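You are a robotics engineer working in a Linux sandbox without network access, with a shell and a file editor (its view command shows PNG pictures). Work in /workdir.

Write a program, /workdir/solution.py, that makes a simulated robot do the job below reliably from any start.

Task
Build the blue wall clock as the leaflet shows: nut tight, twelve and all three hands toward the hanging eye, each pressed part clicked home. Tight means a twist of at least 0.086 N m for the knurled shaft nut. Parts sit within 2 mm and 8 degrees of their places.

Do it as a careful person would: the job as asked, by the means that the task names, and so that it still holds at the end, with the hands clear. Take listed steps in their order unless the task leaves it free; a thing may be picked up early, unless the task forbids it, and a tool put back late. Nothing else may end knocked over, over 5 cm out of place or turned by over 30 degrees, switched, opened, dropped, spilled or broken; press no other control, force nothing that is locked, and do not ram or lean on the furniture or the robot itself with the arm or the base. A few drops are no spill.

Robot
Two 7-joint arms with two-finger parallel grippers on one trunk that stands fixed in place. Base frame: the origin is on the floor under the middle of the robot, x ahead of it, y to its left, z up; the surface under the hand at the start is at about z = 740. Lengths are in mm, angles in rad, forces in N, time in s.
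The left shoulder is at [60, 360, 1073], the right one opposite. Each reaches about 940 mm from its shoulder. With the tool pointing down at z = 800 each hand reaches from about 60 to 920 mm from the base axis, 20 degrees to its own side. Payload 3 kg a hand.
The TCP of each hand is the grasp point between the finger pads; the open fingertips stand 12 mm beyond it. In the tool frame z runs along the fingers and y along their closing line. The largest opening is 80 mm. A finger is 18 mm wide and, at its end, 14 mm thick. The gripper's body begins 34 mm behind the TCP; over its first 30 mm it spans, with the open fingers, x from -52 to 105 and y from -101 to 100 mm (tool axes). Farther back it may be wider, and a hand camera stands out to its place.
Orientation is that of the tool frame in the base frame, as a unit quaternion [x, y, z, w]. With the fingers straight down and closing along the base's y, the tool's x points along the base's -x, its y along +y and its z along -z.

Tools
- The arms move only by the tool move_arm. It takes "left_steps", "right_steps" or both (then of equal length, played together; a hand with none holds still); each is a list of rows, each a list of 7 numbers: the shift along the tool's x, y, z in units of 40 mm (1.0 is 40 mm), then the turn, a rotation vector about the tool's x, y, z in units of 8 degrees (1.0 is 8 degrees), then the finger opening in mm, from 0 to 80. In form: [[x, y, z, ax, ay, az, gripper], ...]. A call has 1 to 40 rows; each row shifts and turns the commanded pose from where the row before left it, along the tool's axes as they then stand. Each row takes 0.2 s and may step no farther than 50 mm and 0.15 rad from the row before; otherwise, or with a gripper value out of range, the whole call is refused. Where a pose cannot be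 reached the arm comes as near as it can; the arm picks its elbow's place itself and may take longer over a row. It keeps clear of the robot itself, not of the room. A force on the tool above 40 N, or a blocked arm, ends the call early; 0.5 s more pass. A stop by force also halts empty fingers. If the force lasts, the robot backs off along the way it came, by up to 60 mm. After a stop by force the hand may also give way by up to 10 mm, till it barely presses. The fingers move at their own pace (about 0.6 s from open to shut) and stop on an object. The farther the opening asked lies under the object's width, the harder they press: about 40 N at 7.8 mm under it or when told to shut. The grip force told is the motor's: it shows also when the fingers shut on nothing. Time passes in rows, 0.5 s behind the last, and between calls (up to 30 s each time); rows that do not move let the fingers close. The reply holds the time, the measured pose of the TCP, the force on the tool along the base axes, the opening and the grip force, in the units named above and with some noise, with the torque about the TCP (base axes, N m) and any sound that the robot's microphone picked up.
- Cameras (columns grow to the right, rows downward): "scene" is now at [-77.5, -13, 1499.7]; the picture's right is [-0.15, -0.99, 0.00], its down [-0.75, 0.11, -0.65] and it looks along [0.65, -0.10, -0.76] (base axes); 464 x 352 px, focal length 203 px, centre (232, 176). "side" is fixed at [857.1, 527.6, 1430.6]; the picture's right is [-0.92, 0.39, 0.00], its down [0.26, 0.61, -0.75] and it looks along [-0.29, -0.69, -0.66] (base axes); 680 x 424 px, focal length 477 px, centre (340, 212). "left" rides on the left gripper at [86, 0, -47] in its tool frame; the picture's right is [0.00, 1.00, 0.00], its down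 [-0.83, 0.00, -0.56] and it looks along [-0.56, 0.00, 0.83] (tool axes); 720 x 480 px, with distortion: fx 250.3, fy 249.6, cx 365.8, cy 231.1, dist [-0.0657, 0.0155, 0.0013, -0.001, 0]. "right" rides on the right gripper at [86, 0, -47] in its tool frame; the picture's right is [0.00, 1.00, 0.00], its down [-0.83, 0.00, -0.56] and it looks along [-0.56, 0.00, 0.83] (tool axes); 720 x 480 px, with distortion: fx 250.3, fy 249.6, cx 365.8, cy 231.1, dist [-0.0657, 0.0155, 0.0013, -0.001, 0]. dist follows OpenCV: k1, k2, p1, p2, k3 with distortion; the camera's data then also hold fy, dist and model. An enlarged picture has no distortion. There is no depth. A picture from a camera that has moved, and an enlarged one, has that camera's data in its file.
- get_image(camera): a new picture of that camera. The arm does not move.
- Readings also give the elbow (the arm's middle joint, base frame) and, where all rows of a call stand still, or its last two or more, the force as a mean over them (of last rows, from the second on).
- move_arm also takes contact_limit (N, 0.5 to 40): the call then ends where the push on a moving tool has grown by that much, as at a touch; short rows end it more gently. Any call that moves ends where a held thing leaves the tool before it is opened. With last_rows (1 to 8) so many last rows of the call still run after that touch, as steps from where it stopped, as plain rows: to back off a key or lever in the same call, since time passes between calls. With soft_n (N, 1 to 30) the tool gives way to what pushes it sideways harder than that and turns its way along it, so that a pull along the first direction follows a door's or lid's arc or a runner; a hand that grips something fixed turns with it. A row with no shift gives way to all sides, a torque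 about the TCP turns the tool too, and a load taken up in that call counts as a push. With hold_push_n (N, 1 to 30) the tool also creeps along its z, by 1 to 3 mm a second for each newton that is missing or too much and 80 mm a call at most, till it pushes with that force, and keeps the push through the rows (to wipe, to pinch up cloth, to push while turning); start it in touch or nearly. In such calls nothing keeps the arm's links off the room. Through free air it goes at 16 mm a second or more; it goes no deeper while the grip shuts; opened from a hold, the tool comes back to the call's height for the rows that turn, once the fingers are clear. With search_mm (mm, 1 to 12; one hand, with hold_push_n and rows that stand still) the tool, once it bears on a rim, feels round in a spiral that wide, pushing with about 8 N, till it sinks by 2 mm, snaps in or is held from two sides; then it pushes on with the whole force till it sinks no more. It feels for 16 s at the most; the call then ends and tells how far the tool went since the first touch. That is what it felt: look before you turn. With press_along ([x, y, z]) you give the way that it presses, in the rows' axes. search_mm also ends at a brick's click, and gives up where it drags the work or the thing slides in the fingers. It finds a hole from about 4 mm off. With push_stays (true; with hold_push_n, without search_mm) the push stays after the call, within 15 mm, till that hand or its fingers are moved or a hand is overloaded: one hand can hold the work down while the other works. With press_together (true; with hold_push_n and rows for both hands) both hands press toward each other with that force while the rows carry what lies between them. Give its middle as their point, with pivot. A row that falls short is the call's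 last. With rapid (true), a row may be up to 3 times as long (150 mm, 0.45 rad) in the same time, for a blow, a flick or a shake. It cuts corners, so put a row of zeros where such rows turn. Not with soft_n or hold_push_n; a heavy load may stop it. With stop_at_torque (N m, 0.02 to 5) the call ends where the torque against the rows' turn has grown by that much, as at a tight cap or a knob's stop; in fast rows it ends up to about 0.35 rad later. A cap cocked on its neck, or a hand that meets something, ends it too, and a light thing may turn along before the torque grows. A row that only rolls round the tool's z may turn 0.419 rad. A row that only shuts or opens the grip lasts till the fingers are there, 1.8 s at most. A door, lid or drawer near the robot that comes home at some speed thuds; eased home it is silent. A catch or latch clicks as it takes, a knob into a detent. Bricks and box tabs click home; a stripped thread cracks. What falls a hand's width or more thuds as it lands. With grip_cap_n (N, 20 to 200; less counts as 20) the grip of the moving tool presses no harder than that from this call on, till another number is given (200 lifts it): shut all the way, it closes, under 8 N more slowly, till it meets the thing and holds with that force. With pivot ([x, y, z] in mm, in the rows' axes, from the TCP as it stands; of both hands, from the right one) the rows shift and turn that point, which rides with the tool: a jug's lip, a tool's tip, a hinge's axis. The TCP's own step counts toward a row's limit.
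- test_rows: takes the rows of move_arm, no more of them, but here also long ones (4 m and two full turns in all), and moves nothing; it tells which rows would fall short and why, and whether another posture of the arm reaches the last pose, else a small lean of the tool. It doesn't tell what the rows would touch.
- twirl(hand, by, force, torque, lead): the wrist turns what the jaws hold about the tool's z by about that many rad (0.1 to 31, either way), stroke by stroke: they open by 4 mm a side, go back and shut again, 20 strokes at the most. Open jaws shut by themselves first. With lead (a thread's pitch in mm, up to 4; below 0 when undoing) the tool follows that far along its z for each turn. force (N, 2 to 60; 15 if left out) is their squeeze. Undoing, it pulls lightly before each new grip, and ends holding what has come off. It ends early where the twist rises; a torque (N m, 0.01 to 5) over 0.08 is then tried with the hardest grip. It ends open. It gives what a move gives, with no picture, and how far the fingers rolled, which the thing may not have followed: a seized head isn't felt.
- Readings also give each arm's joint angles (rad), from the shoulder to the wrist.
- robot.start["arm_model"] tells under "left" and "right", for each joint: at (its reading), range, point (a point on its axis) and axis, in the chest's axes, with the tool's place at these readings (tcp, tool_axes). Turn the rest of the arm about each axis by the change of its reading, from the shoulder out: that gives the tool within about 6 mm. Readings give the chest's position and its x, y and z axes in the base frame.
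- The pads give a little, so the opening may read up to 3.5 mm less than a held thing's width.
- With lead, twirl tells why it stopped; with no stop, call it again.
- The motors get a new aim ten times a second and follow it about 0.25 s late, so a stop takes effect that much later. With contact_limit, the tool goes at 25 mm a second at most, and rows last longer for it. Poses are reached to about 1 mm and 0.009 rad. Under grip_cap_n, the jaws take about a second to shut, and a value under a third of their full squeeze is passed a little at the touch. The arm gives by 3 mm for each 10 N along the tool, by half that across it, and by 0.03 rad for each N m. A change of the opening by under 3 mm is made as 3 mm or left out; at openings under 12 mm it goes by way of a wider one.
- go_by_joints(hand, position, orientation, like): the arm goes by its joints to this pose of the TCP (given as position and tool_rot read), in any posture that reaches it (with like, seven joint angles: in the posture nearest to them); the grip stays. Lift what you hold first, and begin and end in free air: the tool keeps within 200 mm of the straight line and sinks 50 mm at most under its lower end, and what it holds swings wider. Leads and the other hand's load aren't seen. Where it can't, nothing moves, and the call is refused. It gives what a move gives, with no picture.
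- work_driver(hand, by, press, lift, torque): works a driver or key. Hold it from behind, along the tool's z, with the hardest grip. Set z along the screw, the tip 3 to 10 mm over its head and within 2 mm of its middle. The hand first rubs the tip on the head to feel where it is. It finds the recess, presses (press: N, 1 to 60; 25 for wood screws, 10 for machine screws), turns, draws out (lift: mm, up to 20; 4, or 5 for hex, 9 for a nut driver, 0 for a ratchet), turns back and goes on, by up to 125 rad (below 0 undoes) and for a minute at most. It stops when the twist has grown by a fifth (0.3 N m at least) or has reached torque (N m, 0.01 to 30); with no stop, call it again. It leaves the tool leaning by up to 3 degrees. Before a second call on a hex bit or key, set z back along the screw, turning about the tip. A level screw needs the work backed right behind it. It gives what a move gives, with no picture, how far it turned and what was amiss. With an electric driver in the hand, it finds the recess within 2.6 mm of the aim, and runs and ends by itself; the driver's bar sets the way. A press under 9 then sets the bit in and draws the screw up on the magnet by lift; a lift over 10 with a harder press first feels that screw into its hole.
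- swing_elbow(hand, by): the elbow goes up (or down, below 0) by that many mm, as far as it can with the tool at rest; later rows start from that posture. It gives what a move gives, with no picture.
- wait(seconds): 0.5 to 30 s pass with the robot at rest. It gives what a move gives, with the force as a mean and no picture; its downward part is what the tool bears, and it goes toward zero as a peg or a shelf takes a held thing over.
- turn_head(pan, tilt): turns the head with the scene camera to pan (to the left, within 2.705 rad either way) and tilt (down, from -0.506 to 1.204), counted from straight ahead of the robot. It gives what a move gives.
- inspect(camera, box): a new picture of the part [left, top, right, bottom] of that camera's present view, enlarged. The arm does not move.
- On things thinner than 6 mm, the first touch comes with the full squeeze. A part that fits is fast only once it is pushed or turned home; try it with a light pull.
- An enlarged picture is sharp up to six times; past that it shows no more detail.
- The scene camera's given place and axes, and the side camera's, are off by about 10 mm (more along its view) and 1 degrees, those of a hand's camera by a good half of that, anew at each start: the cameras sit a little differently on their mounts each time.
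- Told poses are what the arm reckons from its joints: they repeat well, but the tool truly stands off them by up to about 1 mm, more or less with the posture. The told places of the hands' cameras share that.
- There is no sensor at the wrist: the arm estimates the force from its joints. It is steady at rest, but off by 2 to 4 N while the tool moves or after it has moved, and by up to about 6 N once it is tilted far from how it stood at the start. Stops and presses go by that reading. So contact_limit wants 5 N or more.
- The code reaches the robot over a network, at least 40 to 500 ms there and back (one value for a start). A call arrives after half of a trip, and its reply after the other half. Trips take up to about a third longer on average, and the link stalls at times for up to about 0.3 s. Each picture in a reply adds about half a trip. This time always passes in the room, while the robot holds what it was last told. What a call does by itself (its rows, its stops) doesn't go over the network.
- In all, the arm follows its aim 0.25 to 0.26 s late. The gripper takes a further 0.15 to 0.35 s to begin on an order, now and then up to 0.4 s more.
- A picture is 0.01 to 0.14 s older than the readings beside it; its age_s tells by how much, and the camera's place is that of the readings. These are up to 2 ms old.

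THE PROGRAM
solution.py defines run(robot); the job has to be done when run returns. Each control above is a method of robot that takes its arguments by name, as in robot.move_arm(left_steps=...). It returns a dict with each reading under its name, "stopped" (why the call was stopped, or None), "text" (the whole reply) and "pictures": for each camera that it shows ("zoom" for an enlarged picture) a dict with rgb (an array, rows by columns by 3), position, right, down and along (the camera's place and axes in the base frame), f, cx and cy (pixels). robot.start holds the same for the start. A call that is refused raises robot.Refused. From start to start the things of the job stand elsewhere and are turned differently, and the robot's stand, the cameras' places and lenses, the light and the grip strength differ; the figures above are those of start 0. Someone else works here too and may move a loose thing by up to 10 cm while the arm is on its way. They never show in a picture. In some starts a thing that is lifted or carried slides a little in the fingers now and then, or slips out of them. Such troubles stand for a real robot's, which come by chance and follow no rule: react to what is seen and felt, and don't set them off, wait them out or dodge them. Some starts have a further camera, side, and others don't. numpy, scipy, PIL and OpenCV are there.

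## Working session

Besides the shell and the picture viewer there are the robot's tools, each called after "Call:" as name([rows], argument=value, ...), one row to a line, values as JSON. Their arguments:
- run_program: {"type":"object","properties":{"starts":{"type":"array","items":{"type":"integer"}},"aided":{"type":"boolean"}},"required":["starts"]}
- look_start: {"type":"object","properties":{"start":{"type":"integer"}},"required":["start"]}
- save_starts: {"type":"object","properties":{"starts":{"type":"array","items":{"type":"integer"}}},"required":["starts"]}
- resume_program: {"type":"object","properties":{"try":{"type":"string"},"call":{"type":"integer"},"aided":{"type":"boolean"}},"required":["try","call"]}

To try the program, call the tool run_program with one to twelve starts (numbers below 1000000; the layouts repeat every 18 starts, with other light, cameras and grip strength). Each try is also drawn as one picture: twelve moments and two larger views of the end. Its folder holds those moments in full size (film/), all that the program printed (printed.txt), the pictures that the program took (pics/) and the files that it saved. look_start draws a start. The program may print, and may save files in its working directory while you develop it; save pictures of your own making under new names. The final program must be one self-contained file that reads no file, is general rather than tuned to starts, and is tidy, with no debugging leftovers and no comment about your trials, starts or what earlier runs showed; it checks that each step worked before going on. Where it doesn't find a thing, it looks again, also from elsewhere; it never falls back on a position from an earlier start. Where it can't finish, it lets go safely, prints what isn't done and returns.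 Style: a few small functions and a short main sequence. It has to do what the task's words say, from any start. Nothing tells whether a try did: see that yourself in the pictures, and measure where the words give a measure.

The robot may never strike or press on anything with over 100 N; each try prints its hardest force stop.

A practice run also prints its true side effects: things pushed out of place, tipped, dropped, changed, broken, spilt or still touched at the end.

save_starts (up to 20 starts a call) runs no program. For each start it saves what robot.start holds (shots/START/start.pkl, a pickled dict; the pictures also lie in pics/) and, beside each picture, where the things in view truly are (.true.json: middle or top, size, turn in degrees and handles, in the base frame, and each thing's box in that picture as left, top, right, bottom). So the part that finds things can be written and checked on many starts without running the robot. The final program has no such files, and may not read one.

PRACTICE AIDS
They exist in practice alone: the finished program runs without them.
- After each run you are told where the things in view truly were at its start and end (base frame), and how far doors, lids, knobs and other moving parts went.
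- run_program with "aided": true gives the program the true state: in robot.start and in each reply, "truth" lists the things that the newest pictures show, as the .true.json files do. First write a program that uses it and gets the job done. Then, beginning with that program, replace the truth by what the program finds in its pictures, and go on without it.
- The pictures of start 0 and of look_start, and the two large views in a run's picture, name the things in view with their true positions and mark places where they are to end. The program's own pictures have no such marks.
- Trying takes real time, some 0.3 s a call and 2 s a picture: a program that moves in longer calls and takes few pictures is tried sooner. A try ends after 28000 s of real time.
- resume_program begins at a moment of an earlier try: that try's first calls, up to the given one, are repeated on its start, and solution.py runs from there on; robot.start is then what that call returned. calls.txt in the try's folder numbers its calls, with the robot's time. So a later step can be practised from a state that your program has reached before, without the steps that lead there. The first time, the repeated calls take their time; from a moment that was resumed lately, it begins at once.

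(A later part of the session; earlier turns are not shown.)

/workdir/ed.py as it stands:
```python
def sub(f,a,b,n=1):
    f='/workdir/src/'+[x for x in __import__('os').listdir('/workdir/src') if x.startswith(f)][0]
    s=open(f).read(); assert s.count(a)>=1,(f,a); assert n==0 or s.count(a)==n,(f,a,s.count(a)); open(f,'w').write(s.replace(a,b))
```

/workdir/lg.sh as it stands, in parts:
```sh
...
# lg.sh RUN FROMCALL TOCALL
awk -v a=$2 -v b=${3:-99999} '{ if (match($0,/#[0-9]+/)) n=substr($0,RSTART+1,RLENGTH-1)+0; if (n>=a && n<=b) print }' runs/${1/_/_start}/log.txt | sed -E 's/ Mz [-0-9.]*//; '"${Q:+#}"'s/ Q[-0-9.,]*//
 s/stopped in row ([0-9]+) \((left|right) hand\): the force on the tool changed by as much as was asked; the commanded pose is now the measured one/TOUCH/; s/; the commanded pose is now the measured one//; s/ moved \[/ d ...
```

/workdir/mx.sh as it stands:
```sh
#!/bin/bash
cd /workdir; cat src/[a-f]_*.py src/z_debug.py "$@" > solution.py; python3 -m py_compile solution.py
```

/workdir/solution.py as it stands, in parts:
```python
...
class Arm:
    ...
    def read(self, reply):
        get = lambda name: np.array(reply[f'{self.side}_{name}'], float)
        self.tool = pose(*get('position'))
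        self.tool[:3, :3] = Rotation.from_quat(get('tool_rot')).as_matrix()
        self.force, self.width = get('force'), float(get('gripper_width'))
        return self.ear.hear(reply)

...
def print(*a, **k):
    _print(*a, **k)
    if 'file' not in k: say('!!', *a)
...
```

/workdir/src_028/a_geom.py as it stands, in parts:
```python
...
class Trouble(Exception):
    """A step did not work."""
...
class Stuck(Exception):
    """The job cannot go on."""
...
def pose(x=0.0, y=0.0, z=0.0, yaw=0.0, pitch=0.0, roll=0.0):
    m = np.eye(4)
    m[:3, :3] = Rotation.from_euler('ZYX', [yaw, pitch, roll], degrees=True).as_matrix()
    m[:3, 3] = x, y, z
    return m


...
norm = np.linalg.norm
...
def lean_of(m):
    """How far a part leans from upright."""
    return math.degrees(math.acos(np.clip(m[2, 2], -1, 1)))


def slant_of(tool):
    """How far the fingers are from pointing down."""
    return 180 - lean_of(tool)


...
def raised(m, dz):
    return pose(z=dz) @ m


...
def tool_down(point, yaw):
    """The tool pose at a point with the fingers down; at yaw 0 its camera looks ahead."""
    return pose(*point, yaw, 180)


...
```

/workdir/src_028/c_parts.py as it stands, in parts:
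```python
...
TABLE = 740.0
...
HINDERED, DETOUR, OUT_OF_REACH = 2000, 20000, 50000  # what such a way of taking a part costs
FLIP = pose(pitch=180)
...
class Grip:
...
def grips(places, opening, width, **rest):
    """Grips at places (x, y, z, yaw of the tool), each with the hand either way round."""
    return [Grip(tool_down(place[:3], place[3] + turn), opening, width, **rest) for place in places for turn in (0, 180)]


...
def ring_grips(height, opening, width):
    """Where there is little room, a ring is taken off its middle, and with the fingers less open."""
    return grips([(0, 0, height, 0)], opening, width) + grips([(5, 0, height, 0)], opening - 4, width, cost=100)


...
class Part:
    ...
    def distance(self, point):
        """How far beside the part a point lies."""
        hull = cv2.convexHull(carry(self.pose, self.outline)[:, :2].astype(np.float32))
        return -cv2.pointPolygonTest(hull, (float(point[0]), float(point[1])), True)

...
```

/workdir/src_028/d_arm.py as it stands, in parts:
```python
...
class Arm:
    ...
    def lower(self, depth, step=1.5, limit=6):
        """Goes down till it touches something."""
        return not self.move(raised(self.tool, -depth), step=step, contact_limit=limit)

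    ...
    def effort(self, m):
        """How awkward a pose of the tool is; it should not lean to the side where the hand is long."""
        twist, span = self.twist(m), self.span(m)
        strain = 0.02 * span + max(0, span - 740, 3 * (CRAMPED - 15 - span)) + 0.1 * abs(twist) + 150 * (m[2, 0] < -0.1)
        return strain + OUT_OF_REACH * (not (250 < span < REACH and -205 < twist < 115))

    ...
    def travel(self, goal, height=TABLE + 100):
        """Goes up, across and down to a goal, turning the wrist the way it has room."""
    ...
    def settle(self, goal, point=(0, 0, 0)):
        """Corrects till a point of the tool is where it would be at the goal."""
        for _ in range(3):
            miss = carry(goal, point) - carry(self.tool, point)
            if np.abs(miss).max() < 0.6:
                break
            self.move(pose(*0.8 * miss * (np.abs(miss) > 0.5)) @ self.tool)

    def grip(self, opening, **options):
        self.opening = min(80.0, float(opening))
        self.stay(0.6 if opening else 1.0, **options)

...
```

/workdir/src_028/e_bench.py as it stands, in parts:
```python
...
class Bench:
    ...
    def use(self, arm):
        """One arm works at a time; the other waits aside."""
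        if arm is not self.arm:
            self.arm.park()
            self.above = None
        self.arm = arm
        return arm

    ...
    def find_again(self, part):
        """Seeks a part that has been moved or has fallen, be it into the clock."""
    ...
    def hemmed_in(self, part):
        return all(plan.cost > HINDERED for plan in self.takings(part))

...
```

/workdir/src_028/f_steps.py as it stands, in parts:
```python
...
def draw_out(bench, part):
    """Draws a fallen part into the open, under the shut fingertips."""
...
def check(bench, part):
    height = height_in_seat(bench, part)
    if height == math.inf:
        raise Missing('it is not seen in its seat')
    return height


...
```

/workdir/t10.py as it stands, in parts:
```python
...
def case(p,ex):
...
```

```bash
cd /workdir; for s in 606 607 608 610 614; do echo == $s; grep -E "passed its limit|leant on|was blocked" runs/028_start$s/log.txt | sed -E 's/ Q[-0-9.,]*//; s/ Mz [-0-9.]*//; s/the readings are from after the stop//; s/the force on the tool passed its limit//' | cut -c1-170 | head -14; done; grep -c "leant on" runs/02[5-8]_start*/log.txt | grep -v ":0"
```

```text
== 606
  #252 t343.5 r [575.80 128.40 774.40 | 90.3 0.1 0.1] w10.0/0 g0 F -1.5 1.0 1.1  | stopped in row 1 (right hand):  at 40 N (); the commanded pose is now the measured one
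  #271 t374.0 r [565.00 132.60 775.40 | 75.5 0.2 0.1] w30.3/30 g0 F 0.1 0.4 2.5  | stopped in row 3 (right hand):  at 40 N (); the commanded pose is now the measured one
  #288 t405.6 r [569.40 126.20 774.70 | 120.0 0.0 0.0] w10.0/0 g0 F 0.1 0.0 1.7  | stopped in row 1 (right hand):  at 40 N (); the commanded pose is now the measured one
  #324 t472.9 l [567.50 133.80 775.80 | -165.9 -0.1 -0.2] w31.4/30 g0 F 0.3 1.0 0.9  | stopped in row 3 (left hand):  at 40 N (); the commanded pose is now the measured o
  #416 t636.0 l [566.80 134.60 775.30 | -59.9 0.6 -0.1] w0.0/0 g0 F 1.1 0.1 1.6  | stopped in row 1 (left hand):  at 40 N (); the commanded pose is now the measured one
  #418 t638.0 l [567.20 135.00 775.10 | -59.8 0.8 -0.3] w0.0/0 g0 F 1.3 1.9 1.1  | stopped in row 1 (left hand):  at 40 N (); the commanded pose is now the measured one
  #568 t900.7 l [563.80 144.40 775.20 | -119.9 -0.4 -0.1] w12.2/0 g0 F 0.9 0.7 2.5  | stopped in row 1 (left hand):  at 40 N (); the commanded pose is now the measured on
  #569 t902.3 l [564.70 143.80 775.00 | -119.7 -0.3 -0.0] w0.0/0 g0 F 0.2 0.6 3.3  | stopped in row 1 (left hand):  at 40 N (); the commanded pose is now the measured one
  #570 t903.4 l [564.40 143.50 775.10 | -119.9 -0.3 -0.0] w0.0/0 g0 F 1.9 0.1 0.4  | stopped in row 1 (left hand):  at 40 N (); the commanded pose is now the measured one
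  #584 t929.7 l [568.50 135.70 775.00 | -59.7 -0.0 -0.3] w0.4/0 g0 F -0.6 0.6 1.0  | stopped in row 1 (left hand):  at 40 N (); the commanded pose is now the measured one
  #586 t931.6 l [569.40 135.40 774.50 | -59.8 0.3 -0.7] w0.4/0 g0 F 0.1 -0.5 2.9  | stopped in row 1 (left hand):  at 40 N (); the commanded pose is now the measured one
  #680 t1086.8 l [568.50 137.40 774.80 | -60.0 0.3 -0.4] w0.0/0 g0 F -0.3 -0.3 2.6  | stopped in row 1 (left hand):  at 40 N (); the commanded pose is now the measured on
  #716 t1146.8 l [574.10 136.20 775.50 | 29.8 0.0 0.4] w25.2/26 g0 F 0.2 -0.1 1.6  | stopped in row 3 (left hand):  at 40 N (); the commanded pose is now the measured one
== 607
  #233 t255.0 l [708.00 159.70 775.60 | 147.1 -0.0 0.0] w28.9/30 g0 F 0.1 1.1 1.6 contact=8 | stopped in row 4 (left hand):  at 40 N (); the commanded pose is now the mea
  #254 t288.2 l [723.70 159.20 766.40 | -90.2 0.1 -0.2] w0.4/0 g1 F -0.7 1.7 6.3 hold_pu=5 | stopped in row 3 (left hand):  at 40 N (); the commanded pose is now the meas
== 608
== 610
  #226 t314.6 l [570.60 209.30 759.30 | -89.7 0.0 -0.2] w0.0/0 g22 F 0.8 2.0 1.5 hold_pu=5 | stopped in row 4 (left hand):  at 40 N (); the commanded pose is now the meas
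  #335 t526.5 l [552.80 210.10 774.90 | -90.0 0.6 -1.1] w10.0/0 g0 F 0.1 1.0 2.9 contact=6 | stopped in row 2 (left hand):  at 40 N (); the commanded pose is now the meas
  #373 t601.4 l [553.10 210.10 775.00 | 178.9 -0.0 -0.1] w30.2/30 g0 F -0.6 1.2 -0.6 seconds=0.6 | stopped (left hand):  at 40 N (); the commanded pose is now the measure
  #577 t1017.8 l [544.00 219.40 775.20 | 29.9 -0.1 0.2] w0.0/0 g0 F 0.0 1.9 1.5  | stopped in row 1 (left hand):  at 40 N (); the commanded pose is now the measured one
  #656 t1163.5 l [557.80 210.90 775.50 | -164.9 -0.2 -0.0] w25.6/26 g0 F 0.8 1.9 -1.4  | stopped in row 1 (left hand):  at 40 N (); the commanded pose is now the measured
== 614
  #503 t571.6 l [644.90 220.60 775.60 | 180.0 -0.3 0.1] w24.0/0 g0 F 0.3 -1.0 0.7  | stopped in row 1 (left hand):  at 40 N (); the commanded pose is now the measured one
  #596 t704.3 l [645.80 193.20 775.50 | 179.9 0.1 -0.2] w47.4/0 g0 F 1.7 -0.2 -0.7  | stopped in row 1 (left hand):  at 40 N (); the commanded pose is now the measured on
  #725 t894.1 l [653.20 149.50 762.60 | -179.8 -0.2 -0.5] w0.0/0 g0 F 0.2 2.1 3.9 contact=6 | stopped in row 3 (left hand):  at 40 N (); the commanded pose is now the mea
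runs/028_start609/log.txt:23
```

```bash
cd /workdir; cat > /tmp/e.py <<'EOF'
from ed import sub
sub('c_p', '''def ring_grips(height, opening, width):
    """Where there is little room, a ring is taken off its middle, and with the fingers less open."""
    return grips([(0, 0, height, 0)], opening, width) + grips([(5, 0, height, 0)], opening - 4, width, cost=100)


def nut_grips():
    """To turn the nut over, each hand takes half of its height."""
    upper_half = Grip(tool_down((0, 0, 14.9), 0), 24, 16.3)
    return ring_grips(10, 28, 16.3) + [Grip(FLIP @ tool_down((0, 0, 9), 0), 28, 16.3, (135, 181), upper_half)]


''', '')
sub('c_p', '''grips=ring_grips(6.5, 30, 20.7),
             seat=pose(z=21.8), hover=22, rim=12.5, soft=3, push=((0, 0, 1.7), 11), **washer),''',
'''grips=grips([(0, 0, 6.5, 0)], 30, 20.7),
             seat=pose(z=21.8), hover=22, rim=12.5, soft=3, push=((0, 0, 1.7), 11), drags=False, **washer),''')
sub('c_p', 'grips=nut_grips(),', 'grips=grips([(0, 0, 10, 0)], 28, 16.3),')
sub('e_', '''            cost = arm.effort(tool) + grip.cost + 8 * (arm is not self.arm) + 20 * slant_of(first @ grip.pose)
''', '''            slant = slant_of(first @ grip.pose)
            cost = arm.effort(tool) + grip.cost + 8 * (arm is not self.arm) + 20 * slant + OUT_OF_REACH * (slant > 75)
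''')
sub('f_', '''    bench.use(arm).opening = 0.0
    arm.travel(raised(tool, 30))
    arm.settle(raised(tool, 10))
    arm.lower(16, 2)
''', '''    bench.use(arm).grip(0)
    arm.travel(raised(tool, 30))
    arm.settle(raised(tool, 20))
    arm.lower(26, 2)
''')
sub('f_', "    raise Trouble('it does not get tight')", "    raise Stuck('the nut does not get tight')")
sub('f_', '''        if check(bench, part) < 4 and part.astray and not part.home:
            part.pose, part.inside, part.astray = part.pose @ pose(z=5.5) @ FLIP, False, False
            raise Trouble('it slides over the thread, so it is upside down')
''', '''        check(bench, part)
''')
sub('f_', '''        bench.find_again(part)
        for _ in range(2):
            if part.drags and not over_seat() and bench.hemmed_in(part):
                draw_out(bench, part)
                bench.find_again(part)
        part.inside = over_seat() and part.home
''', '''        retrieve(bench, part)
''')
sub('f_', '''def recover(bench, part, troubles):
    """Gets clear after a step has failed, and finds out where the part is."""
    arm, afresh = bench.arm, len(troubles) % 3 == 0
    over_seat = lambda: norm((part.pose - bench.seat(part))[:2, 3]) < 3 + 7 * part.home and part is not bench.dial
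''', '''def over_seat(bench, part):
    return norm((part.pose - bench.seat(part))[:2, 3]) < 3 + 7 * part.home and part is not bench.dial


def retrieve(bench, part):
    """Finds a part again and, if it is hemmed in, draws it out."""
    bench.find_again(part)
    for _ in range(2):
        if part.drags and not over_seat(bench, part) and bench.hemmed_in(part):
            draw_out(bench, part)
            bench.find_again(part)
    if part.size < 20 and bench.case.distance(part.pose[:2, 3]) < -15 and part.pose[2, 3] < TABLE + 17:
        raise Stuck(f'the {part.name} lies too deep in the case for the fingers')
    pin_in_hole = part.clicks and not part.period and lean_of(part.pose) < 12
    part.inside = over_seat(bench, part) and (part.home or pin_in_hole)


def recover(bench, part, troubles):
    """Gets clear after a step has failed, and finds out where the part is."""
    arm, afresh = bench.arm, len(troubles) % 3 == 0
''')
sub('f_', "    if slipped and over_seat():", "    if slipped and over_seat(bench, part):")
EOF
python3 /tmp/e.py; grep -n "def case_edges" -A16 src/c_models.py; grep -n "EYE" src/*.py
```

```text
36:def case_edges(eye):
37-    ribs = [(-31.6, -28.6, -27, 27), (28.6, 31.6, -27, 27), (-27, 27, -31.6, -28.6), (-27, -9, 28.6, 31.6),
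38-            (9, 27, 28.6, 31.6)]
39-    inside = np.vstack([mirrored(circle(2.13, 22, DARK, 8, (38.1, 38.15))),
40-                        *(block(*rib, 5.7, 11.9, eye, LIGHT, 5) for rib in ribs)])
41-    return np.vstack([case_outside(eye), circle(62.2, 23, DARK, 40), behind_wall(inside, eye, 62.2, 23)])
42-
43-
44-def movement_edges(eye):
45-    arm = [(3.98, 0.91), (0.91, 0.91), (0.91, 3.98)]
46-    plus = [(20.83 + x * c - y * s, -3.81 + x * s + y * c) for c, s in ((1, 0), (0, 1), (-1, 0), (0, -1))
47-            for x, y in arm]
48-    return np.vstack([
49-        outline(plus, 17.5, LIGHT), outline([(-24.48, -4.49), (-18.61, -4.49), (-18.61, -1.69), (-24.48, -1.69)], 17.5, LIGHT, 0.7),
50-        line((-7, 16.68, 17.5), (-1, 16.68, 17.5), LIGHT), line((1, 16.68, 17.5), (7, 16.68, 17.5), LIGHT),
51-        line((-2.46, 20, 17.5), (-2.46, 26, 17.5), LIGHT), line((-4.44, 24, 17.5), (-4.44, 20, 17.5), LIGHT),
52-        circle(4, 17.5, GOLD, 10, middle=bearing(eye), span=160),
src/c_models.py:5:EYE = 85.5
src/c_models.py:33:                      circle(10.9, 21.5, GOLD, 20, (0, EYE), 90, 240)])
src/e_bench.py:227:        taken = [carry(self.case.pose, (0, EYE, 0))[:2], *(other.middle(other.pose) for other in alike)]
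```

```bash
cd /workdir; cat > /tmp/e.py <<'EOF'
from ed import sub
sub('f_', '''    if part.size < 20 and bench.case.distance(part.pose[:2, 3]) < -15 and part.pose[2, 3] < TABLE + 17:
        raise Stuck(f'the {part.name} lies too deep in the case for the fingers')
''', '''    if part is bench.rubber and norm((part.pose - bench.case.pose)[:2, 3]) < 60 and part.pose[2, 3] < TABLE + 17:
        raise Stuck('the rubber washer lies too deep in the case for the fingers')
''')
sub('e_', "self.case, self.movement, _, _, self.dial,", "self.case, self.movement, _, self.rubber, self.dial,")
EOF
python3 /tmp/e.py; ./mx.sh; (timeout 500 python3 -u mock3.py 6 2>&1 | tail -12) & (timeout 500 python3 -u mock2.py 2>&1 | tail -22); wait
```

```text
The clock is built.
7 560s 310 calls span 756 cpu 0 movL24 batR53 rubR28 diaL32 braL21 nutL21 stuL27 stuL29 stuL26 stuL29 shoL33 lonL34 sweL35 bezR32
The clock is built.
8 572s 307 calls span 775 cpu 0 movL35 batL22 rubL21 diaL32 braL22 nutL21 stuL27 stuL28 stuL27 stuL29 shoL41 lonL41 sweL42 bezL44
The clock is built.
9 545s 308 calls span 775 cpu 0 movL33 batL37 rubL25 diaL30 braL24 nutL25 stuL44 stuL34 stuL27 stuL34 shoL31 lonL33 sweL34 bezR43
The clock is built.
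10 590s 330 calls span 775 cpu 0 DRAG[-40, 30] casL42 movL49 batL39 rubL38 diaL39 braL37 nutL38 DRAG[-40, 10] diaL34 stuL45 stuL35 stuL30 stuL35 shoL35 lonL62 sweR75 bezR35
The clock is built.
11 581s 330 calls span 775 cpu 0 movL43 batL39 rubL39 diaL36 braL39 nutL40 DRAG[-40, 20] diaL32 stuL43 stuL35 stuL30 stuL35 shoL36 lonL66 DRAG[-30, -20] diaL29 sweR52 bezR35
The clock is built.
12 556s 307 calls span 693 cpu 0 movL29 batL73 rubL20 diaL25 braL20 nutL21 stuL24 stuL31 stuL23 stuL31 shoL29 lonL31 sweL32 bezL39
The clock is built.
13 547s 308 calls span 775 cpu 0 movL27 batL38 rubL25 diaL32 braL25 nutL25 stuL48 stuL32 stuL31 stuL37 shoL33 lonL34 sweL35 bezR52
The clock is built.
14 555s 308 calls span 775 cpu 0 movL38 batL49 rubL24 diaL29 braL24 nutL24 stuL28 stuL33 stuL27 stuL33 shoL32 lonL33 sweL34 bezR53
The clock is built.
15 551s 308 calls span 754 cpu 0 movL28 batL33 rubL23 diaL27 braL24 nutL24 stuL30 stuR31 stuR30 stuR24 shoR30 lonR29 sweR28 bezR35
The clock is built.
16 566s 307 calls span 713 cpu 0 movL36 batL29 rubL19 diaL36 braL19 nutL20 stuL23 stuL27 stuL25 stuL29 shoL37 lonL38 sweL38 bezL34
The clock is built.
17 548s 308 calls span 775 cpu 0 movL38 batL30 rubL25 diaL30 braL25 nutL25 stuL46 stuL33 stuL29 stuL34 shoL34 lonL35 sweL36 bezR38
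9 9 1082s [] [stud 180] <stud at 12: it is not seen in its seat> stuL [stud 180] stuL [stud 90] stuL [stud 49] stuL stuR stuL [stud 180] <stud at 12: it is not seen in its seat> stuL [stud 49] <Stopped: the stud at 12 is not fast in its place. Not done: stud at 12, stud at 3, stud at 6, stud at 9, short hand, long hand, sweep hand, bezel>
10 10 142s [] DRAG casL movL batL rubL [rubber 0] <Stopped: the rubber washer lies too deep in the case for the fingers. Not done: rubber washer, dial, brass washer, nut, stud at 12, stud at 3, stud at 6, stud at 9, short hand, long hand, sweep hand, >
8 108 467s [] movL [movement 0] movL batL [battery 0] batL rubL [rubber 0] rubL diaL braL nutL stuL [stud 49] <Stopped: unseen stud at 12. Not done: stud at 12, stud at 3, stud at 6, stud at 9, short hand, long hand, sweep hand, bezel>
12 212 482s [] movL batL rubL diaL [dial 0] diaL braL nutL stuL [stud 90] stuR [stud 90] <Stopped: unseen stud at 12. Not done: stud at 12, stud at 3, stud at 6, stud at 9, short hand, long hand, sweep hand, bezel>
17 217 85s [] movL batL [battery 0] <Stopped: unseen battery. Not done: battery, rubber washer, dial, brass washer, nut, stud at 12, stud at 3, stud at 6, stud at 9, short hand, long hand, sweep hand, bezel>
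103 108
```

```bash
cd /workdir; cat src/b_vision.py src/b_where.py src/c_models.py; cat mk.sh
```

```text
# ---------------------------------------------------------------- edge models and their fit
# A model is an array with a row for each point of an edge: place, tangent, and the colour that
# the left of the tangent has more of than the right (ANY: unknown).

ANY = (0.0, 0.0, 0.0)
LIGHT = (0.58, 0.58, 0.58)
DARK = (-0.58, -0.58, -0.58)
PALE = (0.2, 0.5, 0.85)
RED = (0.75, -0.45, -0.45)
GREEN = (-0.7, 0.7, 0.0)
GOLD = (0.7, 0.45, -0.55)


def line(a, b, colour=ANY, gap=1.0):
    a, b = np.array(a, float), np.array(b, float)
    n = max(2, round(norm(b - a) / gap))
    places = a + np.outer(np.linspace(0.12, 0.88, n), b - a)
    return np.c_[places, np.tile([*(b - a) / norm(b - a), *colour], (n, 1))]


def outline(corners, z, colour=ANY, gap=1.0):
    """A level polygon, its corners counter-clockwise; the colour is that of its inside."""
    pairs = zip(corners, [*corners[1:], corners[0]])
    return np.vstack([line((*a, z), (*b, z), colour, gap) for a, b in pairs])


def circle(radius, z, colour=ANY, n=40, at=(0, 0), middle=0.0, span=360.0):
    """A level circle, or an arc about the direction middle; the colour is that of its inside."""
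    a = np.radians(middle + span * ((np.arange(n) + 0.5) / n - 0.5))
    c, s = np.cos(a), np.sin(a)
    return np.c_[at[0] + radius * c, at[1] + radius * s, np.full(n, z), -s, c, np.zeros(n),
                 np.tile(colour, (n, 1))]


def bearing(eye, at=(0, 0)):
    return math.degrees(math.atan2(eye[1] - at[1], eye[0] - at[0]))


def disc(radius, bottom, top, eye, colour, n=16):
    """The outline of an upright cylinder as seen from the eye."""
    return np.vstack([circle(radius, top, colour, n, middle=bearing(eye) + 180, span=165),
                      circle(radius, bottom, colour, n, middle=bearing(eye), span=165)])


def mirrored(edges):
    """The edges and their image across the y axis."""
    return np.vstack([edges, edges * [-1, 1, 1, 1, -1, -1, 1, 1, 1]])


def placed(m, edges):
    return np.c_[carry(m, edges[:, :3]), edges[:, 3:6] @ m[:3, :3].T, edges[:, 6:]]


class View:
    """A picture without distortion, taken from the hand at a pose of the tool."""

    def __init__(self, picture, tool, mount, opening=None):
        self.rgb = cv2.GaussianBlur(picture['rgb'].astype(np.float32), (0, 0), 0.7)
        self.f = picture['f']
        self.centre = np.array([picture['cx'], picture['cy']]) - 0.5
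        self.camera = tool @ mount
        self.eye = self.camera[:3, 3]
        self.tool, self.opening = tool, opening

    def pixels(self, points):
        q = (np.asarray(points, float) - self.eye) @ self.camera[:3, :3]
        return self.centre + self.f * q[..., :2] / np.maximum(q[..., 2:], 1.0)

    def scale(self, point):
        """Pixels to the mm at a point."""
        return self.f / max(20.0, (point - self.eye) @ self.camera[:3, 2])

    def shows(self, uv, margin=3):
        size = np.array(self.rgb.shape[1::-1])
        return ((uv > margin) & (uv < size - 1 - margin)).all(-1)

    def clear(self, points):
        """Which of the points the hand and its fingers do not hide."""
        if self.opening is None:
            return np.ones(len(points), bool)
        eye, points = carry(inv(self.tool), self.eye), carry(inv(self.tool), points)
        hidden = points[:, 2] - eye[2] < 0.25 * (eye[0] - points[:, 0])
        for x in (9, 3, -3, -9):
            share = (x - eye[0]) / np.minimum(points[:, 0] - eye[0], -1e-3)
            _, y, z = (eye + share[:, None] * (points - eye)).T
            beside = np.abs(y) - self.opening / 2
            inner, outer = np.where(z < -7, 9, -0.4), 15.5 + (-6 - z).clip(0) * 0.8
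            hidden |= (share < 1.01) & (z < 12.5) & (beside > inner) & (beside < outer)
        return ~hidden

    def sample(self, uv, image=None):
        flat = uv.reshape(len(uv), -1, 2).astype(np.float32)
        image = self.rgb if image is None else image
        values = cv2.remap(image, flat, None, cv2.INTER_LINEAR, borderMode=cv2.BORDER_REPLICATE)
        return values.reshape(*uv.shape[:-1], -1)

    def edges(self, model, m):
        """The edges of a model at a pose that the picture can show."""
        edges = placed(m, model(carry(inv(m), self.eye)))
        seen = self.clear(edges[:, :3]) & self.shows(self.pixels(edges[:, :3]))
        return edges[seen] if seen.mean() > 0.1 else edges

    def project(self, edges):
        """Pixels of the edge points, and the unit normals to the left of their tangents."""
        uv = self.pixels(edges[..., :3])
        along = self.pixels(edges[..., :3] + 0.05 * edges[..., 3:6]) - uv
        along /= norm(along, axis=-1, keepdims=True) + 1e-9
        return uv, along[..., ::-1] * [1, -1]

    def edge_offsets(self, edges, reach):
        """For each edge point: pixels to the picture's edge along its normal, and its strength."""
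        uv, normal = self.project(edges)
        steps = np.arange(-math.ceil(reach) - 2, math.ceil(reach) + 3)
        across = uv[:, None] + steps[:, None] * normal[:, None]
        along = normal[:, None, ::-1] * [1, -1]
        profile = sum(self.sample(across + k * along) for k in (-2, 0, 2)) / 3
        rise = contrast(profile[:, 2:] - profile[:, :-2], edges[:, None, 6:])
        before, peak, after = rise[:, :-2], rise[:, 1:-1], rise[:, 2:]
        merit = np.sqrt(peak.clip(0)) * np.exp(-0.7 * (steps[2:-2] / reach) ** 2)
        pick = np.arange(len(uv)), (merit * (peak >= before) * (peak >= after)).argmax(1)
        before, peak, after = before[pick], peak[pick], after[pick]
        fraction = 0.5 * (after - before) / np.maximum(2 * peak - before - after, 1e-3)
        strength = ((peak - 3) / 7).clip(0, 1) * (peak >= before) * (peak >= after) * self.shows(uv)
        return steps[2:-2][pick[1]] + fraction.clip(-1, 1), strength, uv, normal

    def scan(self, model, poses, step):
        """How well a model's edges lie on the picture's at each of many poses, a step apart."""
        blur = max(1.0, 0.45 * step * self.scale(poses[len(poses) // 2][:3, 3]))
        soft = cv2.GaussianBlur(self.rgb, (0, 0), blur) * blur * 2.5
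        dv, du = np.gradient(soft, axis=(0, 1))
        scores = []
        for _, group in itertools.groupby(poses, key=lambda m: m[:3, :3].round(3).tobytes()):
            group = np.array(list(group))
            middle = group[len(group) // 2]
            edges = self.edges(model, middle)
            share = len(edges) / len(model(carry(inv(middle), self.eye)))
            edges = edges[::1 + len(edges) // 160]
            normal = self.project(edges)[1]
            uv = self.pixels(edges[:, :3] + (group[:, None, :3, 3] - middle[:3, 3]))
            rise = contrast(self.sample(uv, du) * normal[:, :1] + self.sample(uv, dv) * normal[:, 1:], edges[:, 6:])
            scores.append(share * (rise / (np.abs(rise) + 25) * self.shows(uv)).mean(1))
        return np.concatenate(scores)


def contrast(change, colour):
    return np.where(colour.any(-1), (change * colour).sum(-1), 0.8 * norm(change, axis=-1))


def fit(sights, start, slack, reach=2.0):
    """Moves a pose till the models lie on the edges of their views; sights are (view, model).

    A model is a function of the camera's place in the part's frame. slack is how far the pose
    may be expected to move: x, y, z, and the turns about these. Returns the pose and the share
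    of the edge points that the pictures bear out.
    """
    m, moved = start.copy(), np.zeros(6)
    prior = np.diag(1 / (np.r_[slack[:3], np.radians(slack[3:])] + 1e-5) ** 2)
    for shrink in (1, 1, 0.6, 0.6, 0.35, 0.35, 0.2, 0, 0, 0):
        rows, errors, weights, agree = [], [], [], []
        for view, model in sights:
            edges = view.edges(model, m)
            scale = view.scale(edges[:, :3].mean(0))
            width = max(3.0, reach * shrink * scale)
            offset, strength, uv, normal = view.edge_offsets(edges, width)
            slope = np.stack([((view.pixels(edges[:, :3] + d) - uv) * normal).sum(1) * 100
                              for d in np.eye(3) / 100], 1)
            rows.append(np.c_[slope, np.cross(edges[:, :3] - m[:3, 3], slope)])
            errors.append(offset)
            weights.append(strength / (1 + (offset / (0.33 * width)) ** 2) ** 2 / (0.33 * width) ** 2)
            agree.append((strength > 0.3) & (np.abs(offset) < max(1.3, 0.12 * scale)))
        rows, errors, weights = np.vstack(rows), np.concatenate(errors), np.concatenate(weights)
        step = np.linalg.solve(rows.T * weights @ rows + prior, rows.T * weights @ errors - prior @ moved)
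        moved += step
        m[:3, 3] += step[:3]
        m[:3, :3] = Rotation.from_rotvec(step[3:]).as_matrix() @ m[:3, :3]
    return m, np.concatenate(agree).mean()


def meet(eyes, points):
    """Where the lines of sight from some eyes through some points meet."""
    across = [np.eye(3) - np.outer(ray, ray) / (ray @ ray) for ray in np.subtract(points, eyes)]
    return np.linalg.solve(sum(across), sum(a @ eye for a, eye in zip(across, eyes)))


def locate(sights, guess, within, slack, turns=(np.eye(4),), step=1.0, patience=0):
    """Searches so many mm along x, y and z around a guess, with these turns, and fits the best.

    As long as no fit is good, up to patience more turns are fitted.
    """
    shifts = np.array(list(itertools.product(*(around(limit, step) for limit in within))))
    poses = np.repeat([guess @ turn for turn in turns], len(shifts), 0)
    poses[:, :3, 3] += np.tile(shifts, (len(turns), 1))
    scores = sum(view.scan(model, poses, step) for view, model in sights)
    tried = []
    for m in poses[np.argsort(-scores)[:200]]:
        if all(norm(m[:3, 3] - t[:3, 3]) > 2.1 * step or norm(m[:3, :3] - t[:3, :3]) > 0.3 for t in tried):
            tried.append(m)
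    found = [fit(sights, m, slack, 1.5 * step) for m in tried[:4]]
    each = scores.reshape(len(turns), -1).argmax(1) + np.arange(0, len(poses), len(shifts))
    for m in poses[each[np.argsort(-scores[each])[:patience]]]:
        if max(agree for _, agree in found) < 0.75:
            found.append(fit(sights, m, slack, 1.5 * step))
    return max(found, key=lambda pair: pair[1])


# ---------------------------------------------------------------- colour patches and their search
# A tint is log(red / green), log(blue / green) and the log of the brightness over the mat's.

BROWN = [(0.4, -0.28, -0.4), (0.39, -0.32, -0.05)]
BLUE = [(-0.24, 0.61, -0.07)]
BLACK = [(0.05, -0.06, -0.65), (0.05, -0.06, -0.35)]
LEAF = [(-0.5, -0.4, 0.1)]
SCARLET = [(1.2, -0.18, 0.05), (0.9, -0.22, 0.05), (0.6, -0.15, 0.4)]
WHITE = [(0.05, -0.09, 0.95)]
BRASS = [(0.24, -0.8, 0.55), (0.05, -0.65, 0.9), (0.25, -1.1, 0.4)]
SHINY = BRASS + [(0.27, -0.8, 0.1), (0.35, -0.95, -0.35), (0.02, -0.35, 1.05)]

Patch = collections.namedtuple('Patch', 'tints radius hole start end', defaults=(0, (0, 0), None))


def patch_weights(patch, points):
    """A patch is what lies within its radius of a point or line; it counts against its surroundings."""
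    way = np.subtract(patch.end or patch.start, patch.start)
    share = ((points - patch.start) @ way / max(way @ way, 1e-9)).clip(0, 1)
    distance = norm(points - patch.start - share[..., None] * way, axis=-1)
    inside = (distance >= patch.hole) & (distance <= patch.radius)
    around = (distance > patch.radius + 2) & (distance < patch.radius * 1.2 + 7) | (distance < patch.hole - 2)
    return inside / inside.sum() - around / around.sum()


def likely_poses(view, part, centre, radius):
    """Where a part's patches match the picture, within a radius of a centre and at its height: (score, pose)."""
    pitch = 1.0 if radius < 200 else 1.5
    grid = lambda half: np.dstack(np.meshgrid(*[around(half, pitch)] * 2))
    floor, window = grid(radius) + centre[:2], grid(part.size + 15)
    uv = view.pixels(np.dstack([floor, np.full(floor.shape[:2], centre[2] + part.top)]))
    logs, shown = np.log(view.sample(uv) + 6), view.shows(uv)
    grey = shown & (np.ptp(logs, axis=-1) < 0.2) & (floor[..., 0] > centre[0])
    usual = np.percentile(logs[grey], 40) if grey.any() else logs.mean()
    tints = np.dstack([logs[..., 0] - logs[..., 1], logs[..., 2] - logs[..., 1], logs.mean(-1) - usual])
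    alike = lambda tint: np.exp(-(((tints - tint) / (0.2, 0.25, 0.45)) ** 2).sum(-1)) * shown
    turns = [pose(yaw=yaw) for yaw in range(0, 360, 10 if len(part.patches) > 1 else 360)]
    turns += [lie for lie in part.lies if part.doubt and part.size > 60]
    ray = (view.eye - centre) / (view.eye - centre)[2]
    scores = 1.0
    for patch in part.patches:
        likeness = np.max([alike(tint) for tint in patch.tints], 0).astype(np.float32)
        kernels = [patch_weights(patch, window @ inv(turn[:2, :2] - np.outer(ray[:2], turn[2, :2])).T) for turn in turns]
        matches = np.array([cv2.filter2D(likeness, -1, kernel) for kernel in kernels])
        scores = scores * (matches.clip(0) + 0.03) ** (1 / len(part.patches))
    best = scores.max(0)
    peaks = np.argwhere((best == ndimage.maximum_filter(best, 21)) & (best > 0.13))
    return [(best[i, j], pose(*floor[i, j], centre[2]) @ turns[scores[:, i, j].argmax()]) for i, j in peaks]


def wood_near(view, point, height):
    """Points around a point where the picture shows a broad piece of wood, taken to be at this height."""
    points = np.dstack([*np.meshgrid(*[around(90, 3)] * 2), np.zeros((61, 61))]) + (*point[:2], height)
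    uv = view.pixels(points)
    red, _, blue = np.log(view.sample(uv) + 6).transpose(2, 0, 1)
    warmth = red - blue - np.median([0, *(red - blue)[np.abs(red - blue) < 0.28]])
    return points[ndimage.binary_opening((warmth > 0.28) & (warmth < 0.95) & view.shows(uv), np.ones((4, 4)))]


# ---------------------------------------------------------------- the things' shapes

EYE = 85.5


def fingers(opening):
    """The edges of both fingers, in the tool's frame."""
    one = placed(pose(y=opening / 2), np.vstack([
        line((8.95, 9.43, -6), (8.75, 9.5, 9.6), DARK), line((9.2, 14.18, -6), (8.7, 14.3, 9.6), LIGHT, 2),
        line((6.9, 9, 10.83), (5.85, 0.5, 11.38), DARK), line((-8.7, 8.03, -6.37), (9, 8.03, -6.37), DARK, 1.2),
        line((-8.7, 0, -5.86), (-8.7, 8, -6.06), DARK), line((8.3, 23.58, -18), (9.8, 15.18, -6), DARK, 2)]))
    return lambda eye: np.vstack([one, one * [1, -1, 1, -1, 1, -1, 1, 1, 1]])


def block(left, right, front, back, bottom, top, eye, colour, gap):
    """The outline of an upright box: the foot of each side that faces the eye, else its top."""
    corners = [(left, front), (right, front), (right, back), (left, back), (left, front)]
    faces = eye[1] < front, eye[0] > right, eye[1] > back, eye[0] < left
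    return np.vstack([line((*a, bottom if seen else top), (*b, bottom if seen else top), colour, gap)
                      for a, b, seen in zip(corners, corners[1:], faces)])


def behind_wall(edges, eye, radius, top):
    """Leaves out the edges that a round wall hides."""
    share = ((top - edges[:, 2:3]) / (eye[2] - edges[:, 2:3])).clip(0, 1)
    return edges[norm(edges[:, :2] + share * (eye[:2] - edges[:, :2]), axis=1) < radius - 0.5]


def case_outside(eye):
    return np.vstack([circle(67.9, 23, ANY, 30, middle=bearing(eye) + 180, span=200),
                      circle(10.9, 21.5, GOLD, 20, (0, EYE), 90, 240)])


def case_edges(eye):
    ribs = [(-31.6, -28.6, -27, 27), (28.6, 31.6, -27, 27), (-27, 27, -31.6, -28.6), (-27, -9, 28.6, 31.6),
            (9, 27, 28.6, 31.6)]
    inside = np.vstack([mirrored(circle(2.13, 22, DARK, 8, (38.1, 38.15))),
                        *(block(*rib, 5.7, 11.9, eye, LIGHT, 5) for rib in ribs)])
    return np.vstack([case_outside(eye), circle(62.2, 23, DARK, 40), behind_wall(inside, eye, 62.2, 23)])


def movement_edges(eye):
    arm = [(3.98, 0.91), (0.91, 0.91), (0.91, 3.98)]
    plus = [(20.83 + x * c - y * s, -3.81 + x * s + y * c) for c, s in ((1, 0), (0, 1), (-1, 0), (0, -1))
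            for x, y in arm]
    return np.vstack([
        outline(plus, 17.5, LIGHT), outline([(-24.48, -4.49), (-18.61, -4.49), (-18.61, -1.69), (-24.48, -1.69)], 17.5, LIGHT, 0.7),
        line((-7, 16.68, 17.5), (-1, 16.68, 17.5), LIGHT), line((1, 16.68, 17.5), (7, 16.68, 17.5), LIGHT),
        line((-2.46, 20, 17.5), (-2.46, 26, 17.5), LIGHT), line((-4.44, 24, 17.5), (-4.44, 20, 17.5), LIGHT),
        circle(4, 17.5, GOLD, 10, middle=bearing(eye), span=160),
        outline([(-27.8, -10.85), (27.8, -10.85), (27.8, 27.8), (-27.8, 27.8)], 17.5, ANY, 6)])


def battery_edges(eye):
    """Its x axis runs toward the yellow plus end."""
    near = math.atan2(eye[2], eye[1])
    half = math.acos(min(1.0, 7.1 / math.hypot(eye[1], eye[2])))
    side = lambda x, a: (x, 7.1 * math.cos(near + a), 7.1 * math.sin(near + a))
    ring = lambda x, colour, seen=True: placed(pose(x, yaw=90, roll=90), circle(
        6.95, 0, colour, 16, middle=math.degrees(near) + (0 if seen else 180), span=120))
    sleeves = (-24, 8.9, GREEN), (8.9, 23, GOLD)
    flanks = [line(side(b, -half), side(a, -half), colour, 2) for a, b, colour in sleeves]
    flanks += [line(side(a, half), side(b, half), colour, 2) for a, b, colour in sleeves]
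    return np.vstack([*flanks, ring(8.9, (0.9, 0.4, -0.1)), ring(-25, ANY, eye[0] > -25), ring(23.8, ANY, eye[0] < 23.8)])


def rubber_edges(eye):
    return np.vstack([disc(10.9, 0, 1.7, eye, RED), circle(4.55, 1.7, tuple(-np.array(RED)), 10, middle=bearing(eye), span=140)])


def brass_edges(eye):
    return np.vstack([disc(9.85, 0, 1.2, eye, ANY), circle(4.6, 1.2, ANY, 10, middle=bearing(eye), span=140)])


def turned_edges(eye, radii, heights):
    """What shows of a round body that has these radii at these heights."""
    edges = np.vstack([circle(r, z, ANY, round(4 + 4 * r)) for r, z in zip(radii, heights)])
    if norm(eye[:2]) > 0.3 * abs(eye[2]):
        flanks = np.vstack([line((r, 0, low), (r, 0, high))
                            for r, next_r, low, high in zip(radii, radii[1:], heights, heights[1:]) if r == next_r])
        edges = np.vstack([edges, placed(pose(yaw=bearing(eye) + 90), mirrored(flanks))])
    rays = edges[:, None, :3] + np.outer(np.arange(0.5, 12, 0.5), eye / norm(eye))
    hidden = norm(rays[..., :2], axis=-1) < np.interp(rays[..., 2], heights, radii, 0, 0) - 0.05
    return edges[~hidden.any(1)]


def nut_edges(eye):
    if abs(eye[2]) < 0.45 * norm(eye[:2]):
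        return turned_edges(eye, (8.6, 8.6), (0, 5.5))
    face = 5.5 * (eye[2] > 0)
    return np.vstack([circle(8.6, face, ANY, 16, middle=bearing(eye) + 180, span=150), circle(4.3, face, ANY, 20)])


def dial_edges(eye):
    """Its origin lies in the face."""
    tick = outline([(-1.08, 49.33), (1.08, 49.33), (1.08, 57.13), (-1.08, 57.13)], 0, LIGHT, 2)
    ring = np.vstack([circle(5.15, 0, LIGHT, 8, (0, 51.08), -90, 220), circle(1.8, 0, DARK, 6, (0, 51.08))])
    marks = [placed(pose(yaw=30 * hour), tick if hour % 3 else ring) for hour in range(12)]
    for x, y in ((18.7, 32), (-2.8, 37), (-21.5, 32.3), (-15.7, 32.3), (-35, 18.7)):
        marks += [line((x + 0.8, y - 2.5, 0), (x + 0.8, y + 2.5, 0), LIGHT, 1.2),
                  line((x - 0.8, y + 1.5, 0), (x - 0.8, y - 2.5, 0), LIGHT, 1.2)]
    return np.vstack([behind_wall(np.vstack(marks), eye, 63.7, 20.25), circle(62.1, 20.25, DARK, 24),
                      circle(63.7, 20.25, ANY, 12, middle=bearing(eye) + 180, span=160)])


def stud_edges(eye):
    """Its origin lies in the middle of its head."""
    return turned_edges(eye, (0.8, 1.73, 1.73, 5.5, 5.5, 4.3), (-8.05, -7.1, -2.82, -2.8, 1.62, 2.85))


def hand_edges(radius, height, bore, blade, colour):
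    """A hand with its origin 1.4 mm over its hub's foot; blade is the right half of its outline.

    Its bore widens toward the foot, and a narrow one is closed at the top.
    """
    def edges(eye):
        above = eye[2] > 0
        inside = np.multiply(colour, 1 if above else -1)
        far, near, face = (-1.4, height - 1.4, -0.6) if above else (height - 1.4, -1.4, -1.4)
        half = np.vstack([line((*a, face), (*b, face), inside, 3) for a, b in zip(blade, blade[1:])])
        mouth = circle(bore, near, ANY, 12 * (bore > 1)) if above else circle(bore + 0.9, near, ANY, 12)
        return np.vstack([disc(radius, far, near, eye, inside), mouth, mirrored(half)])

    return edges


short_edges = hand_edges(6.05, 2.75, 2.8, [(2.82, 9), (4.08, 25.1), (0, 35.1)], PALE)
long_edges = hand_edges(5.34, 2.8, 1.92, [(2.08, 9), (3.14, 37.5), (0, 52.6)], PALE)
sweep_edges = hand_edges(4.35, 3.5, 0.85, [(0.74, 9), (1.14, 38.2), (0, 56.8)], RED)


def bezel_edges(eye):
    lugs = np.vstack([block(a, b, -3.5, 3.5, 1.5, 13.8, eye, GOLD, 2) for a, b in ((-82.7, -68), (68, 82.7))])
    return np.vstack([circle(67.6, 12.5, GOLD, 48), circle(59.46, 13, tuple(-np.array(GOLD)), 48),
                      lugs[np.abs(lugs[:, 0]) > 69]])
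#!/bin/bash
cat "$@" > /workdir/solution.py
```

```bash
cd /workdir; cat > /tmp/e.py <<'EOF'
from ed import sub
sub('f_', '''    if part is bench.rubber and norm((part.pose - bench.case.pose)[:2, 3]) < 60 and part.pose[2, 3] < TABLE + 17:
''', '''    sunk = norm((part.pose - bench.case.pose)[:2, 3]) < 60 and part.pose[2, 3] + part.doubt < TABLE + 17
    if sunk and part is bench.rubber:
''')
EOF
python3 /tmp/e.py; ./mk.sh src/[a-f]_*.py; python3 - <<'EOF'
import ast,re,collections
s=open('/workdir/solution.py').read(); t=ast.parse(s)
words=collections.Counter(re.findall(r'\w+',s))
for n in ast.walk(t):
    if isinstance(n,(ast.FunctionDef,ast.ClassDef)) and words[n.name]<2: print('unused',n.name)
    if isinstance(n,ast.Name) and isinstance(n.ctx,ast.Store) and words[n.id]<2: print('unused var',n.id)
    if isinstance(n,ast.Attribute) and isinstance(n.ctx,ast.Store) and words[n.attr]<2: print('unused attr',n.attr)
    if isinstance(n,ast.FunctionDef):
        body=ast.unparse(n)
        for a in n.args.args:
            if len(re.findall(r'\b'+a.arg+r'\b',body))<2 and a.arg!='self': print('unused arg',n.name,a.arg)
        loc={x.id for x in ast.walk(n) if isinstance(x,ast.Name) and isinstance(x.ctx,ast.Store)}-{x.id for x in ast.walk(n) if isinstance(x,ast.Name) and isinstance(x.ctx,ast.Load)}-{'_'}
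        if loc: print('unused local',n.name,loc)
        if n.end_lineno-n.lineno>24: print('long',n.name,n.end_lineno-n.lineno)
for i,l in enumerate(s.split('\n'),1):
    if len(l)>122: print(i,len(l),l.strip()[:150])
print(len(s.split('\n')))
EOF
head -c 1200 runs/025_start300/calls.txt; ls runs/025_start300 | head -20
```

```text
long fit 27
long kit 41
unused run
unused __post_init__
419 132 outline(plus, 17.5, LIGHT), outline([(-24.48, -4.49), (-18.61, -4.49), (-18.61, -1.69), (-24.48, -1.69)], 17.5, LIGHT, 0.7),
440 129 return np.vstack([disc(10.9, 0, 1.7, eye, RED), circle(4.55, 1.7, tuple(-np.array(RED)), 10, middle=bearing(eye), span=140)])
652 126 grips([(15.5, 0, 9, 0), (-15.5, 0, 9, 0)], 24, 12.9) + grips([(0, 3, 11, 90), (0, -3, 11, 90)], 62, 49, cost=38),
980 128 m, agree, _ = spot(arm, part, guess, 14 if part.size > 60 else 6, 12 if part.vague or part.patches[1:] else 180)
1008 125 sides = [tool_down((*part.pose[:2, 3], TABLE + 42), yaw_of(part.pose) + turn) @ pose(x=30) for turn in range(0, 360, 45)]
1183 123 options = itertools.starmap(option, itertools.product((self.movement, self.bezel), SHIFTS[::2], range(0, 360, 45)))
1230 124 if bench.has_room(bench.case, pose(*shift) @ bench.case.pose) and serves(pose(*shift) @ bench.case.pose, reach):
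1268 135 for cost, tool, shift in sorted(ways, key=lambda way: way[0])[:200] for arm in bench.arms), key=lambda way: way[0])[1:]
1317 123 part.pose = min((giver.tool @ giver.grasp @ twin for twin in part.twins), key=lambda m: closing(m) @ giver.tool[:3, 1])
1583
1 1.8 s move_arm
2 2.6 s move_arm
3 2.6 s inspect
4 4.2 s move_arm
5 5.0 s move_arm
6 5.1 s inspect
7 6.7 s move_arm
8 7.5 s move_arm
9 7.5 s inspect
10 9.7 s move_arm
11 10.4 s move_arm
12 10.6 s inspect
13 12.2 s move_arm
14 12.9 s move_arm
15 13.0 s inspect
16 14.8 s move_arm
17 15.6 s move_arm
18 15.7 s inspect
19 19.2 s move_arm
20 22.0 s move_arm
21 22.1 s inspect
22 22.2 s inspect
23 24.8 s move_arm
24 24.9 s inspect
25 25.0 s inspect
26 25.2 s inspect
27 28.1 s move_arm
28 28.2 s inspect
29 28.6 s inspect
30 31.2 s move_arm
31 31.3 s inspect
32 31.6 s inspect
33 33.7 s move_arm
34 33.8 s inspect
35 33.9 s inspect
36 35.4 s move_arm
37 35.4 s inspect
38 35.6 s inspect
39 37.0 s move_arm
40 37.1 s inspect
41 37.3 s inspect
42 38.7 s move_arm
43 38.8 s inspect
44 39.5 s inspect
45 41.5 s move_arm
46 41.6 s inspect
47 42.0 s inspect
48 42.2 s inspect
49 42.4 s inspect
50 42.5 s inspect
51 42.7 s inspect
52 43.6 s inspect
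53 46.1 s move_arm
54 46.1 s inspect
55 46.5 s inspect
56 48.0 s move_arm
57 48.1 s inspect
58 48.4 s inspect
59 50.4 s move_arm
60 50.5 s inspect
61 50.7 s inspect
62 52.7 s move_arm
63 52.8 s inspect
64 52.9 s inspect
65 54.5 s move_arm
66 54.6 s inspect
67 5calls.txt
film.png
log.txt
printed.txt
seen.pkl
solution.py
states.pkl
```

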